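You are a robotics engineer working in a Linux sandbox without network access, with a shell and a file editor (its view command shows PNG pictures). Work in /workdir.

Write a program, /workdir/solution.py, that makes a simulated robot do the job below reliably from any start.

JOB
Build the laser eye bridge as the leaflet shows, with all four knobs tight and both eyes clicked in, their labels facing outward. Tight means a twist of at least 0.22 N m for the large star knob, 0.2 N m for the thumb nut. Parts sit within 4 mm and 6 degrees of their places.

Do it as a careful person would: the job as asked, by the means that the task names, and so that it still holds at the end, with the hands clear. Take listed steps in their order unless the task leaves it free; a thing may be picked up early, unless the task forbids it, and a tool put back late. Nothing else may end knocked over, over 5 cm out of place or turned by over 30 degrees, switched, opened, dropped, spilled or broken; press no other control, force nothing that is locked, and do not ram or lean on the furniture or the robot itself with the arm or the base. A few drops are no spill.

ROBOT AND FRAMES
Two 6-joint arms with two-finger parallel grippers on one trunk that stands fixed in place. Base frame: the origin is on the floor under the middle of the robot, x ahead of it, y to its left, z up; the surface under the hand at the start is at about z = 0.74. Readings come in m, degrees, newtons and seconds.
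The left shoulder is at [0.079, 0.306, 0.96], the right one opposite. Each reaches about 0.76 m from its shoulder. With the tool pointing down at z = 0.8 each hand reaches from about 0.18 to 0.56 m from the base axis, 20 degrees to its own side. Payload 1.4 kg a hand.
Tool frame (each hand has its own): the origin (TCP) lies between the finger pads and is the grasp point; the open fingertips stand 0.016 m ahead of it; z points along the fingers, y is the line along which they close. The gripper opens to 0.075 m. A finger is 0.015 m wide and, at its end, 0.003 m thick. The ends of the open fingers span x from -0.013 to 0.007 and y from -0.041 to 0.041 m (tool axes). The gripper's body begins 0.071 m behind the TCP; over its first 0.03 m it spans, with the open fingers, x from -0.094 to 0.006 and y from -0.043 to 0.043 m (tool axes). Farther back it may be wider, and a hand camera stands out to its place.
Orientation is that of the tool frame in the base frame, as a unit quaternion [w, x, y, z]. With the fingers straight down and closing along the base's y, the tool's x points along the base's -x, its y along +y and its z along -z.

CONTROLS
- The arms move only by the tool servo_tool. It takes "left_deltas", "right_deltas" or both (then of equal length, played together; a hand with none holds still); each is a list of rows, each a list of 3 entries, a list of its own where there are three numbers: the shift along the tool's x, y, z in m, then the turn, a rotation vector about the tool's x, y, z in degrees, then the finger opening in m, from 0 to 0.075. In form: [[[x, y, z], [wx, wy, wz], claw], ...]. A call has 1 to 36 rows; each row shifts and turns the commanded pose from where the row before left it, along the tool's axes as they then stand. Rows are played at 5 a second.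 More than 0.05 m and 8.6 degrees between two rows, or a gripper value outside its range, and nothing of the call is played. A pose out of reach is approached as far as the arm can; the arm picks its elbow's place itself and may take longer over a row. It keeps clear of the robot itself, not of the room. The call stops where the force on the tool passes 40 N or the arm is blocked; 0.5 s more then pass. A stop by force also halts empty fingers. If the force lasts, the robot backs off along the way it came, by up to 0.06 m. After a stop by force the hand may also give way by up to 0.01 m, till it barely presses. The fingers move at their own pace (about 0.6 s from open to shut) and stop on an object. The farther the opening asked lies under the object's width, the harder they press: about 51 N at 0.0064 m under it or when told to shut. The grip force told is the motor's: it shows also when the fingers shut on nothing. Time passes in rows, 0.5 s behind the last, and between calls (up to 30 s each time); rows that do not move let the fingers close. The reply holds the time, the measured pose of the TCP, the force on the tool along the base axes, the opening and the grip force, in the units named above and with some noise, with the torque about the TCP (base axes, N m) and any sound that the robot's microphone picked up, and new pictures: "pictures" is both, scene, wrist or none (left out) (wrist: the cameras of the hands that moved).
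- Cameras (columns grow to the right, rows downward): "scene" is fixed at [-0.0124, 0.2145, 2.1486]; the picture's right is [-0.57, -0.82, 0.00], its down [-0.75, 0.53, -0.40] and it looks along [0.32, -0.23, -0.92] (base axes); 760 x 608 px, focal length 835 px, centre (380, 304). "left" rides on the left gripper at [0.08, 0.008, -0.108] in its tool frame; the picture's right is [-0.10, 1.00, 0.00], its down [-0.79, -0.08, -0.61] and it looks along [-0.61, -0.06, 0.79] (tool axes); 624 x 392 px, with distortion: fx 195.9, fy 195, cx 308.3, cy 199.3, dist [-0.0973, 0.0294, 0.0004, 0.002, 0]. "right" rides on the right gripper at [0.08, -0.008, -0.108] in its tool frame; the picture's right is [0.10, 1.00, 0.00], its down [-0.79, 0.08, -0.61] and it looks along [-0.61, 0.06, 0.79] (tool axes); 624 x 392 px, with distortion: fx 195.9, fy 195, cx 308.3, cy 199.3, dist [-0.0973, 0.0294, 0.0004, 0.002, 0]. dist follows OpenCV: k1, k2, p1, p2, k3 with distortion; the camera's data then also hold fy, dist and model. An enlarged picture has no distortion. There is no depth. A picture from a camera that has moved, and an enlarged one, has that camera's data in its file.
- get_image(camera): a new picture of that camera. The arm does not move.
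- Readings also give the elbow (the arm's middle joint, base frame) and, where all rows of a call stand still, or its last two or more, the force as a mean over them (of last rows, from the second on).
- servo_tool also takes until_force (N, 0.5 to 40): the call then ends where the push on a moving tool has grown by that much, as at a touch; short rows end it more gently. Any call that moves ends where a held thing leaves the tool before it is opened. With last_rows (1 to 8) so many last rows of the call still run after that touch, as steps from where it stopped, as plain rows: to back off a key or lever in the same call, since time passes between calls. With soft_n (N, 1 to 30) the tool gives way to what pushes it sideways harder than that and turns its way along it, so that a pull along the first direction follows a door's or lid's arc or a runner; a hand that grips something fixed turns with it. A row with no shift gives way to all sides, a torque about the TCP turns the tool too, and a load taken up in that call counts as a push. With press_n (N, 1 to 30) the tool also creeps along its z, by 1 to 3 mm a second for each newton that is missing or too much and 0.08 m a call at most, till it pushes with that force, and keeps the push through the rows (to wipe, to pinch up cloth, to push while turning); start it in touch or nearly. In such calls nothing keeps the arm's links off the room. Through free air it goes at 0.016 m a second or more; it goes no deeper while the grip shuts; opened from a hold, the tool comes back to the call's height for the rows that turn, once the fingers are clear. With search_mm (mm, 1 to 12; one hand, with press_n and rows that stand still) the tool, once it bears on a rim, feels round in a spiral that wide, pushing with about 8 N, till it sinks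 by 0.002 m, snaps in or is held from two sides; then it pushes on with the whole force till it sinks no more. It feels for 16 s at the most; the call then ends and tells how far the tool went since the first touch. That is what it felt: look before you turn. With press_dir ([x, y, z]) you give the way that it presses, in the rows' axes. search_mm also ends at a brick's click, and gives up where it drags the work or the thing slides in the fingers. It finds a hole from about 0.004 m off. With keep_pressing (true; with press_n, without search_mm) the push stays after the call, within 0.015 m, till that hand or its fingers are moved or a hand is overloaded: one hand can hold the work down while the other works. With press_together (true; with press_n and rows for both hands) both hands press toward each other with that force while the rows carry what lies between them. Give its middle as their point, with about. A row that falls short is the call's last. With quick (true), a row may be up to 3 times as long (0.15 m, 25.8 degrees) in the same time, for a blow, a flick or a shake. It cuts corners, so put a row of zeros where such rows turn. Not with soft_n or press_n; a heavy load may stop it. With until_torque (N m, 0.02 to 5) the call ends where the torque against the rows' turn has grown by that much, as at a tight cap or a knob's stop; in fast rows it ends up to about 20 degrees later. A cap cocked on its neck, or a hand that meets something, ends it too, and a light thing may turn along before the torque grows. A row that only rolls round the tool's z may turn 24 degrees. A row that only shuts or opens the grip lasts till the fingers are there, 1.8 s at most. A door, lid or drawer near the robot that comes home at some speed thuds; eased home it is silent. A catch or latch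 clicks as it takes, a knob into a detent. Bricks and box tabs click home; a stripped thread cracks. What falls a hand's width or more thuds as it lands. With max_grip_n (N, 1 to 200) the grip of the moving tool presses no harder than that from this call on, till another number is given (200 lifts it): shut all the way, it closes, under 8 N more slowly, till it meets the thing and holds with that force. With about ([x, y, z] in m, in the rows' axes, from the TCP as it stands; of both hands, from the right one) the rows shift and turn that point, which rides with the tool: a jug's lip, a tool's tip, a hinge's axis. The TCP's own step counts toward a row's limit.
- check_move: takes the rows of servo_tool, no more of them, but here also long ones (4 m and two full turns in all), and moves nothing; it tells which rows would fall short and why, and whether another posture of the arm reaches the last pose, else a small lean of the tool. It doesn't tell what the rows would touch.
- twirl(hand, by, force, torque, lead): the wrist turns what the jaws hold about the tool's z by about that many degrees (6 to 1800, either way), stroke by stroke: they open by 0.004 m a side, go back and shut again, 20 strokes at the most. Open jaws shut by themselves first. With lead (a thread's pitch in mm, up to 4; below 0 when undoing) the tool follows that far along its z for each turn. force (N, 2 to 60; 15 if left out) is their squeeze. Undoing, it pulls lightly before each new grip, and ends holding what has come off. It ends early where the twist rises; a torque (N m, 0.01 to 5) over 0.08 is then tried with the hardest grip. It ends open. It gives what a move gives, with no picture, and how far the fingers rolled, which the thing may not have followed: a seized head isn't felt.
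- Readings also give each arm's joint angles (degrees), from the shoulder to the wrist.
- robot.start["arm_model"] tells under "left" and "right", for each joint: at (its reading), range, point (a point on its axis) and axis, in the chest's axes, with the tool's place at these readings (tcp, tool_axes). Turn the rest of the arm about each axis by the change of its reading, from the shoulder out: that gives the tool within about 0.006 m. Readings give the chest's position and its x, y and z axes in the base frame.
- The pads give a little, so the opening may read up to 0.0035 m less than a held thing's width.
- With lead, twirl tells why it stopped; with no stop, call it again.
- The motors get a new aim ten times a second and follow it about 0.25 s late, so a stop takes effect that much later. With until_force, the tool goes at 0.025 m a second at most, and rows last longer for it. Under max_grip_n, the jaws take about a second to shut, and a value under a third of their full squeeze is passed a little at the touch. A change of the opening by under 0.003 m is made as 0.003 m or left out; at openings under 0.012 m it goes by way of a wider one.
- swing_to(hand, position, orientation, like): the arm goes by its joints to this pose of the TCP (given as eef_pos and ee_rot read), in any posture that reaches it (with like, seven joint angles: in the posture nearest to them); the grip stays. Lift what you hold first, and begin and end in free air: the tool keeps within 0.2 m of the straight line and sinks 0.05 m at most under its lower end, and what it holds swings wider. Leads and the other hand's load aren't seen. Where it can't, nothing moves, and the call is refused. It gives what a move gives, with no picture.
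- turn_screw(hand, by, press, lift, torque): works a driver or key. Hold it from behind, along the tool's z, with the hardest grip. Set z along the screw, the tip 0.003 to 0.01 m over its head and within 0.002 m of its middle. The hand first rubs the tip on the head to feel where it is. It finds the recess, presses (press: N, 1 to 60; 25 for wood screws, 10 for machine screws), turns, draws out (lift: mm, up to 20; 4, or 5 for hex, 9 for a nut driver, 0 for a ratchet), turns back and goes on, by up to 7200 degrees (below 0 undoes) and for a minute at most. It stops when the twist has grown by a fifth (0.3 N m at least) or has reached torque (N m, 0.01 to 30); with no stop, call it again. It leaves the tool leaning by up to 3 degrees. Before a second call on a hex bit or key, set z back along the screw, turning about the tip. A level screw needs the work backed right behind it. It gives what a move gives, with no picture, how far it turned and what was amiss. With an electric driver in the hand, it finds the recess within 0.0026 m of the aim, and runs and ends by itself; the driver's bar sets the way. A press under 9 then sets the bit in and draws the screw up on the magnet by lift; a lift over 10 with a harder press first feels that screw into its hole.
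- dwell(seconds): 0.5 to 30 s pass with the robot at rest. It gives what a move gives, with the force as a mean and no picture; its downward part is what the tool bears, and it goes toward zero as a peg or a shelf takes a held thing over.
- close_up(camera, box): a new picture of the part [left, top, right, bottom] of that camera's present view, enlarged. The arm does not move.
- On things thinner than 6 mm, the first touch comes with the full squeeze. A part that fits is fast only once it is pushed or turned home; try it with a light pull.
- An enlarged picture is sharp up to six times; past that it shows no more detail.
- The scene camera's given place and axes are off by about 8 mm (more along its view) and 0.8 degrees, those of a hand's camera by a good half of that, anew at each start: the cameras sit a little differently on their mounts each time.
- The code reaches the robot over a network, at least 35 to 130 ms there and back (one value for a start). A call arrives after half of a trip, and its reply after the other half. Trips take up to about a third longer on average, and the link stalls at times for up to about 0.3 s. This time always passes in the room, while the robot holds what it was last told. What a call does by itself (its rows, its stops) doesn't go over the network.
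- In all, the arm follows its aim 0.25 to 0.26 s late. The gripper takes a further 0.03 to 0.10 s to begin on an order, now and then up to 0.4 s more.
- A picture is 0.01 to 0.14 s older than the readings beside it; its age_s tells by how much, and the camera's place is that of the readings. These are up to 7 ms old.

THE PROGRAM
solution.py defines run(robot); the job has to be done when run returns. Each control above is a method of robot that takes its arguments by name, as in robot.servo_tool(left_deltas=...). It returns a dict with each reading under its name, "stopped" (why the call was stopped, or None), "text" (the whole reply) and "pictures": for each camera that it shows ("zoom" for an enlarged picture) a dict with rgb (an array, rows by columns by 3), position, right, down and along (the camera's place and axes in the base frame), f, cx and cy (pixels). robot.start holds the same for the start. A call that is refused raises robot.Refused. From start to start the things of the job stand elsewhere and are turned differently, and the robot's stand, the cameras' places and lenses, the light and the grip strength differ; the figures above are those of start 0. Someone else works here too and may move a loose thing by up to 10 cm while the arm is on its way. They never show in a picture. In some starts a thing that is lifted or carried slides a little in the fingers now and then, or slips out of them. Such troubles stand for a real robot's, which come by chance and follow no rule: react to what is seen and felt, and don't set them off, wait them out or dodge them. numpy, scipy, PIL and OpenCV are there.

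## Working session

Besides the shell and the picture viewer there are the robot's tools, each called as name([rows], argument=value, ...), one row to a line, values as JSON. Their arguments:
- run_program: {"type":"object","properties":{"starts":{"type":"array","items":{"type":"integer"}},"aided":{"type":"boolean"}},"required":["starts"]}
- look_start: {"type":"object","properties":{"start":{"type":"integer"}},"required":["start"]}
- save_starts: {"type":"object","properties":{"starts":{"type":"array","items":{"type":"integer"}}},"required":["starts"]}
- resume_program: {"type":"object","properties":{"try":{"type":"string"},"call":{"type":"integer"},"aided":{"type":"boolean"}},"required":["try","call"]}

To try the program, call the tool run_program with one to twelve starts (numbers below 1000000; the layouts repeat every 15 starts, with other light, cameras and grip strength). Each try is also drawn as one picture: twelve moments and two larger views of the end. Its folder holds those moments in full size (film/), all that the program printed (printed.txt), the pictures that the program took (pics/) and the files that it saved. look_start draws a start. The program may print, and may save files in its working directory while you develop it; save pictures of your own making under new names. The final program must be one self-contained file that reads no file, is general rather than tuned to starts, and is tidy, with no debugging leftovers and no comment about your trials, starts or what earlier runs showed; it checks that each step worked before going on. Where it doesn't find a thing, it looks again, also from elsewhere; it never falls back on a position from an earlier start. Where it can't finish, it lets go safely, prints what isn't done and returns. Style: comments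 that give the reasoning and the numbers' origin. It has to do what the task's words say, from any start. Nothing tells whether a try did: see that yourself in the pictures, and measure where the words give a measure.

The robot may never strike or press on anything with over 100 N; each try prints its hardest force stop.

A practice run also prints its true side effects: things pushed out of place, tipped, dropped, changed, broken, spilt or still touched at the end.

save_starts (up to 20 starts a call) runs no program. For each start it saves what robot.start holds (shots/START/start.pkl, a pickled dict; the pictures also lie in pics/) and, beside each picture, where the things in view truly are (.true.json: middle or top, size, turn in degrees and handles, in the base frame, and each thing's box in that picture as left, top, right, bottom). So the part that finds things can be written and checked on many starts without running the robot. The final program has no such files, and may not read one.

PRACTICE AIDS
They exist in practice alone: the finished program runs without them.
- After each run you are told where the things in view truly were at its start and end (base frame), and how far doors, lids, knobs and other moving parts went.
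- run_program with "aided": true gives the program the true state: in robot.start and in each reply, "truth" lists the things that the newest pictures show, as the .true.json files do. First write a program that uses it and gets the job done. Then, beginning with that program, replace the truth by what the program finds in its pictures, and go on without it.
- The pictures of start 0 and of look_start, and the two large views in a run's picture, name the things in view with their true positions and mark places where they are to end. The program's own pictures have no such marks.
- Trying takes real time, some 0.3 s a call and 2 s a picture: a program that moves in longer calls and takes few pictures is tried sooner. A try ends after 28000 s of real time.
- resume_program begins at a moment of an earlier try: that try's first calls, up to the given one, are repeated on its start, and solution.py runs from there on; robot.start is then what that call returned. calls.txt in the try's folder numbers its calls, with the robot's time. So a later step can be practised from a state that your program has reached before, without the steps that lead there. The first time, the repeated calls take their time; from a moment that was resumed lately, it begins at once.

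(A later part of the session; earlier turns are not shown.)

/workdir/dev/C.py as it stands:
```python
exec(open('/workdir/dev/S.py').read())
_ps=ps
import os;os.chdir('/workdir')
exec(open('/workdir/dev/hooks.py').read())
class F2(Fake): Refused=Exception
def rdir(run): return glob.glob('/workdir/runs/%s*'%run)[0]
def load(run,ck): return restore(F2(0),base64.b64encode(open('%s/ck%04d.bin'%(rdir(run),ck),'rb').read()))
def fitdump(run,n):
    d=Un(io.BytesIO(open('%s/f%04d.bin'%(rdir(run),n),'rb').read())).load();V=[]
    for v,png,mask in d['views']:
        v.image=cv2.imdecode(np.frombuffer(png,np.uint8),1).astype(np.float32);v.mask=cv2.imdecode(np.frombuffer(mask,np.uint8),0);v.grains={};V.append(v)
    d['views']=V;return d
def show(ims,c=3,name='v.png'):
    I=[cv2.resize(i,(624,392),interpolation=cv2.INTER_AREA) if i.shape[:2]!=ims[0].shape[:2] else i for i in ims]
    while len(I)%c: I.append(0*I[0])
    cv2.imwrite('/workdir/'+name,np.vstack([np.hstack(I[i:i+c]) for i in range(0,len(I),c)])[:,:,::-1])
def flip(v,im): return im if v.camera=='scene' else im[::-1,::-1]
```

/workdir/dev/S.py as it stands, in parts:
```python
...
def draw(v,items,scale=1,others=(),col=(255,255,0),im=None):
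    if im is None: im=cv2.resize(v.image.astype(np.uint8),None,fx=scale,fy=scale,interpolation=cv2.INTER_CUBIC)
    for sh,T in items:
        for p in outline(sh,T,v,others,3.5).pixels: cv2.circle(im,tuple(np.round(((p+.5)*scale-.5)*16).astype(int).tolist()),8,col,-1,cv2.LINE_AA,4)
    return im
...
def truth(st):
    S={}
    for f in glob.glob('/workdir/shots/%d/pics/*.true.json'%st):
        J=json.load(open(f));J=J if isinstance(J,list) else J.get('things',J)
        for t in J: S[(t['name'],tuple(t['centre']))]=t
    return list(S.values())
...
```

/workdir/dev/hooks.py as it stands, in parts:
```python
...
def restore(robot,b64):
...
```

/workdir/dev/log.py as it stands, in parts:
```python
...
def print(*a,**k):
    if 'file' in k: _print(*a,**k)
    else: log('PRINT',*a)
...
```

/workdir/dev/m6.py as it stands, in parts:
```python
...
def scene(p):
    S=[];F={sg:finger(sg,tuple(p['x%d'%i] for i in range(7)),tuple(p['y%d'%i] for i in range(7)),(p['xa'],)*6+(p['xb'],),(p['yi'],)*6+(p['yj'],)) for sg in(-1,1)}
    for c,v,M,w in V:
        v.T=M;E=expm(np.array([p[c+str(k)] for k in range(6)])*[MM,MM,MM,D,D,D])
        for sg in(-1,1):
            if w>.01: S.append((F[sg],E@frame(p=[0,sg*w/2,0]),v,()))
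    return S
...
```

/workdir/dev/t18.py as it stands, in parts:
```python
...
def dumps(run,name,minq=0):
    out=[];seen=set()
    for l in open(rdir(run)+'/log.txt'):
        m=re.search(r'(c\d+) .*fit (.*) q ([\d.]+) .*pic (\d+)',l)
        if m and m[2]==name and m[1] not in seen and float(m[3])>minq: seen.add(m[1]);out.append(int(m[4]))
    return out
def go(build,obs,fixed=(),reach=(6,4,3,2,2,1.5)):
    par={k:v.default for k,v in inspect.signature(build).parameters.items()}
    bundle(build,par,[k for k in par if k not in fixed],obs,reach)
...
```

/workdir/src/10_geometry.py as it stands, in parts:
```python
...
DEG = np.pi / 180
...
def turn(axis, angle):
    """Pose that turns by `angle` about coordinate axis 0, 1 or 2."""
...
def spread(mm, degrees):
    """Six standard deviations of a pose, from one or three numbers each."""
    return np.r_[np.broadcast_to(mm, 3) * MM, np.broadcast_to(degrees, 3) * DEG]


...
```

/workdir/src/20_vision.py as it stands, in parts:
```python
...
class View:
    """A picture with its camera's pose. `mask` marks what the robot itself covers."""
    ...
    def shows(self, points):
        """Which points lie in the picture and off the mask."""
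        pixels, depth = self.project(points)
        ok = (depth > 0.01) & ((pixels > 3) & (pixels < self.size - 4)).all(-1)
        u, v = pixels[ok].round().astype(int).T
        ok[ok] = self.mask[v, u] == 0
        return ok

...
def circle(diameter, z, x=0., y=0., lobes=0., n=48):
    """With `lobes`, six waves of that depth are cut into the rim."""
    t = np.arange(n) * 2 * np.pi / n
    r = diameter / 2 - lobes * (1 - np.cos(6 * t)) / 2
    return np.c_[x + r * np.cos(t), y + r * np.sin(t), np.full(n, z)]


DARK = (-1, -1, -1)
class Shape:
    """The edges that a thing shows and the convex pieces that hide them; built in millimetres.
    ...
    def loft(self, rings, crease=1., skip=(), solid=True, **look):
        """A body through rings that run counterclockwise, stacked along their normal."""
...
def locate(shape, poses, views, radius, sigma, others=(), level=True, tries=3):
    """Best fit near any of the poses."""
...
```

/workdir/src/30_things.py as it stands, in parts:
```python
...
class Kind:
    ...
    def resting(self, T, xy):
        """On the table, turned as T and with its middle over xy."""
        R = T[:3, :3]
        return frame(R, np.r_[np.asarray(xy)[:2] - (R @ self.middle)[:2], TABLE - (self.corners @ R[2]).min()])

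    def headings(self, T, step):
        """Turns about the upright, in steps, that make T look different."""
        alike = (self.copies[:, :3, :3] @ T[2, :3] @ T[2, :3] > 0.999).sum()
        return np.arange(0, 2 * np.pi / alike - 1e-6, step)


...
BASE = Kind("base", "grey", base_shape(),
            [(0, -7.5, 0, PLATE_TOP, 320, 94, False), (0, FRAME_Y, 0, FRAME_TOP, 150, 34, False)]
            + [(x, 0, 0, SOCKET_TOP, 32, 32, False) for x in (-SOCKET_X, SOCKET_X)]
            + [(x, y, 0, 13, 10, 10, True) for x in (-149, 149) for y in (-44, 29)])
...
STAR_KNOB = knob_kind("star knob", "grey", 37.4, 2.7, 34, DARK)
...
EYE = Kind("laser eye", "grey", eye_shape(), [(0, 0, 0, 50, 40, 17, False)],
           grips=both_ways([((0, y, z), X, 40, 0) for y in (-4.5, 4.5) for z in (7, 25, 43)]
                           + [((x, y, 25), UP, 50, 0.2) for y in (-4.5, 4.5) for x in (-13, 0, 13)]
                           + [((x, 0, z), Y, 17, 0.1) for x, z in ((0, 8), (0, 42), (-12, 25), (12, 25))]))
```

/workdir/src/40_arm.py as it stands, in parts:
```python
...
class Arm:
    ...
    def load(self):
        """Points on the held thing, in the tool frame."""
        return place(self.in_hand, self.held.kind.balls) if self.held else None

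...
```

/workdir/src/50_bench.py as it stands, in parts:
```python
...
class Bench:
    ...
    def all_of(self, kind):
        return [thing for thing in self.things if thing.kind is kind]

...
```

View /workdir/v.png

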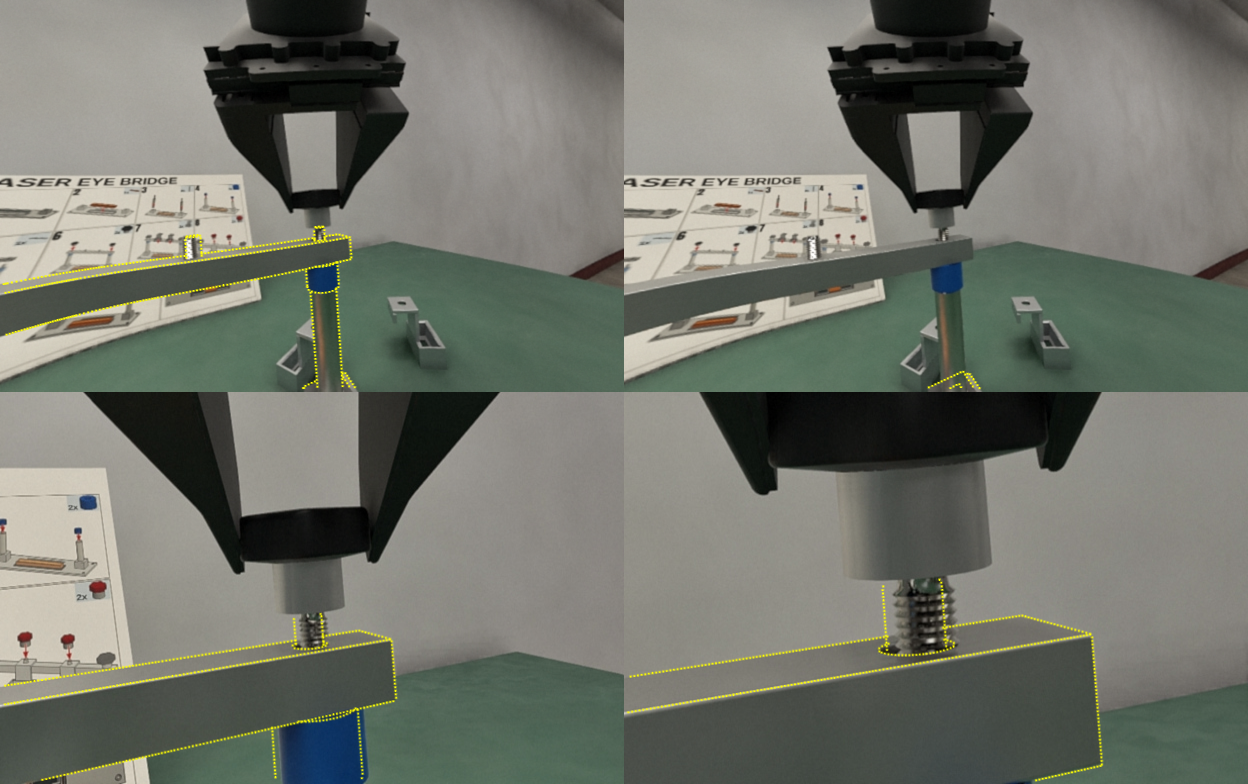

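```bash
cd /workdir; cat > dev/M.py <<'E'
exec(open('/workdir/dev/t18.py').read().split("if __name__")[0])
def unpack(p):
    d=dict(p);d['rgb']=cv2.imdecode(np.frombuffer(d.pop('png'),np.uint8),1);return d
def scene_obs(kind,sts=(2,3,5,16,19,21,22),tn=None):
    "views of the 5x mosaic with the registered scene camera, for each true thing of this kind"
    out=[]
    for st in sts:
        D=pickle.load(open('runs/018_start%d/scene.pkl'%st,'rb'));ck=sorted(glob.glob('runs/018_start%d/ck*.bin'%st))[-1]
        b=restore(F2(0),base64.b64encode(open(ck,'rb').read())).bench;V=[View(unpack(p),'scene',b.scene.camera_pose) for _,p in D['tiles']]
        tr=truth(st%15);yb=[t for t in tr if 'post' in t['name']];off=b.all_of(BASE)[0].T[:3,3]-[.5045,np.mean([t['centre'][1] for t in yb])-.29,.74]
        for t in tr:
            if t['name']==tn:
                c=np.array(t['centre'])+off;vs=[v for v in V if v.shows(c+kind.radius*1.2*np.array([[1,1,0],[-1,-1,0],[1,-1,0],[-1,1,0]])*(.7 if kind.radius<.05 else .1)).all()]
                if vs:
                    f=locate(kind.shape,[kind.resting(turn(2,h),c) for h in kind.headings(np.eye(4),8*DEG)] if kind is not EYE else [kind.resting(turn(2,h)@kind.rests[1],c) for h in np.arange(0,180,8)*DEG],vs,.012,spread([10,10,.01],[.01,.01,10]))
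                    if f.quality>.75: out.append([vs,f.T,(),spread([10,10,.01],[.01,.01,10])])
    return out
E
cat > dev/t20.py <<'E'
exec(open('/workdir/dev/M.py').read())
def knob(D=37.4,lo=2.7,z0=14,z1=25.5,r=1.15,cd=18.9,cz=13.,dome=1.,ud=25.):
    steps=((2*r,z0),(.6*r,z0+.3*r),(0,z0+r),(0,z1-r),(.6*r,z1-.3*r),(2*r,z1))
    sh=Shape().loft([circle(D-l,z,lobes=lo,n=72) for l,z in steps],0,tint=DARK)
    return sh.loft([circle(cd,0),circle(cd,cz)],0,[1],weight=.5)
so=scene_obs(STAR_KNOB,tn='large star knob');print(len(so))
go(knob,so,('z0','z1','r','cd','cz','dome','ud'),(3,2,2,1.5))
obs=[]
for run in('022','024','025'):
    for n in dumps(run,'star knob',.7):
        d=fitdump(run,n);obs.append([d['views'],d['r'],d['k'].get('others',()),spread(8,3)])
print(len(obs));go(knob,obs+so,('cz','dome','ud'),(4,3,2,2,1.5,1.5,1.5,1.5))
v=fitdump('025',404);v2=fitdump('022',370)
show([flip(x['views'][0],draw(x['views'][0],[(STAR_KNOB.shape,x['r'])],1)) for x in (v,fitdump('025',398))]+[flip(x,x.image.astype(np.uint8)) for x in (fitdump('025',398)['views'][1],so[0][0][0])],2)
E
python dev/t20.py
```

```text
5
med 0.096 D=37.80(0.03) lo=2.79(0.03)
13
med 0.138 D=37.72(0.02) lo=2.79(0.02) z0=14.21(0.01) z1=25.84(0.02) r=1.01(0.03) cd=18.91(0.01)Traceback (most recent call last):
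  File "/workdir/dev/t20.py", line 14, in <module>
    show([flip(x['views'][0],draw(x['views'][0],[(STAR_KNOB.shape,x['r'])],1)) for x in (v,fitdump('025',398))]+[flip(x,x.image.astype(np.uint8)) for x in (fitdump('025',398)['views'][1],so[0][0][0])],2)
    ~~~~^^^^^^^^^^^^^^^^^^^^^^^^^^^^^^^^^^^^^^^^^^^^^^^^^^^^^^^^^^^^^^^^^^^^^^^^^^^^^^^^^^^^^^^^^^^^^^^^^^^^^^^^^^^^^^^^^^^^^^^^^^^^^^^^^^^^^^^^^^^^^^^^^^^^^^^^^^^^^^^^^^^^^^^^^^^^^^^^^^^^^^^^^^^^^^^^^^^
  File "<string>", line 16, in show
    return _nx.concatenate(arrs, 1, dtype=dtype, casting=casting)
           ~~~~~~~~~~~~~~~^^^^^^^^^^^^^^^^^^^^^^^^^^^^^^^^^^^^^^^
ValueError: all the input array dimensions except for the concatenation axis must match exactly, but along dimension 0, the array at index 0 has size 388 and the array at index 1 has size 392
```

View /workdir/v.png

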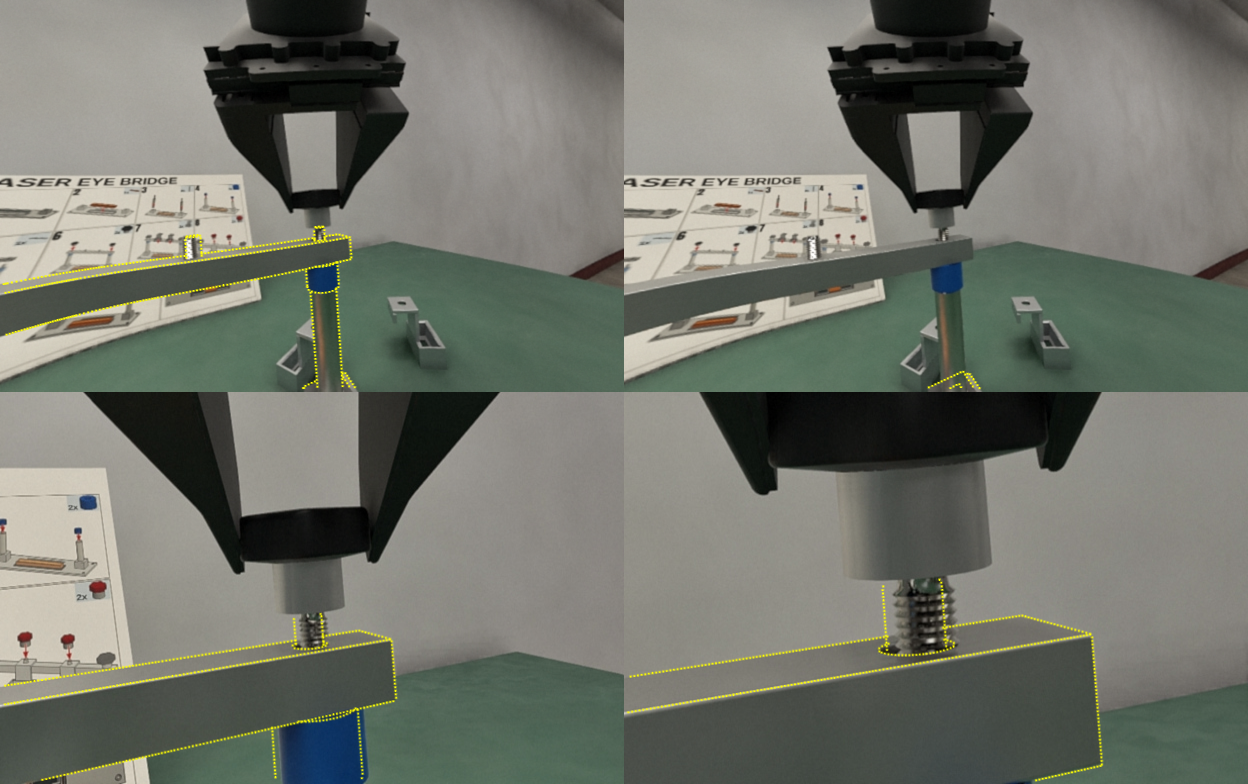

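```bash
cd /workdir; wc -l src/*.py; cat dev/mk.sh; cat dev/lg.sh
```

```text
   175 src/10_geometry.py
   329 src/20_vision.py
   290 src/30_things.py
   279 src/40_arm.py
    53 src/45_blobs.py
   143 src/50_bench.py
   145 src/55_survey.py
   130 src/57_calibrate.py
   214 src/60_plan.py
   111 src/70_hand.py
   117 src/75_join.py
    71 src/90_job.py
  2057 total
#!/bin/bash
# usage: mk.sh dev/rX.py [checkpoint file]; builds /workdir/solution.py from src + dev hooks
cd /workdir; cat src/*.py dev/hooks.py dev/log.py "$1" > solution.py
[ -n "$2" ] && echo "STATE='$(base64 -w0 $2)'" >> solution.py
python -c "import solution"
#!/bin/bash
# lg.sh RUN [level] [from-pattern]
f=$(ls -d /workdir/runs/$1*|head -1)/log.txt
case ${2:-0} in 0) P='fit |grip |  go |line |settle |measure|picked True|^  [A-Z ]';; 1) P='fit |grip |  go |line |settle |^  [A-Z ]';; 2) P='fit |^  [A-Z ]';; *) P='^  [A-Z ]';; esac
sed -n "/${3:-checkpoint}/,\$p" $f | grep -Ev "$P" | sed -E 's/^\[([0-9]+) (c[0-9]+) [0-9]+s\] +/\1 \2 /; s/ +/ /g' | cut -c1-170
```

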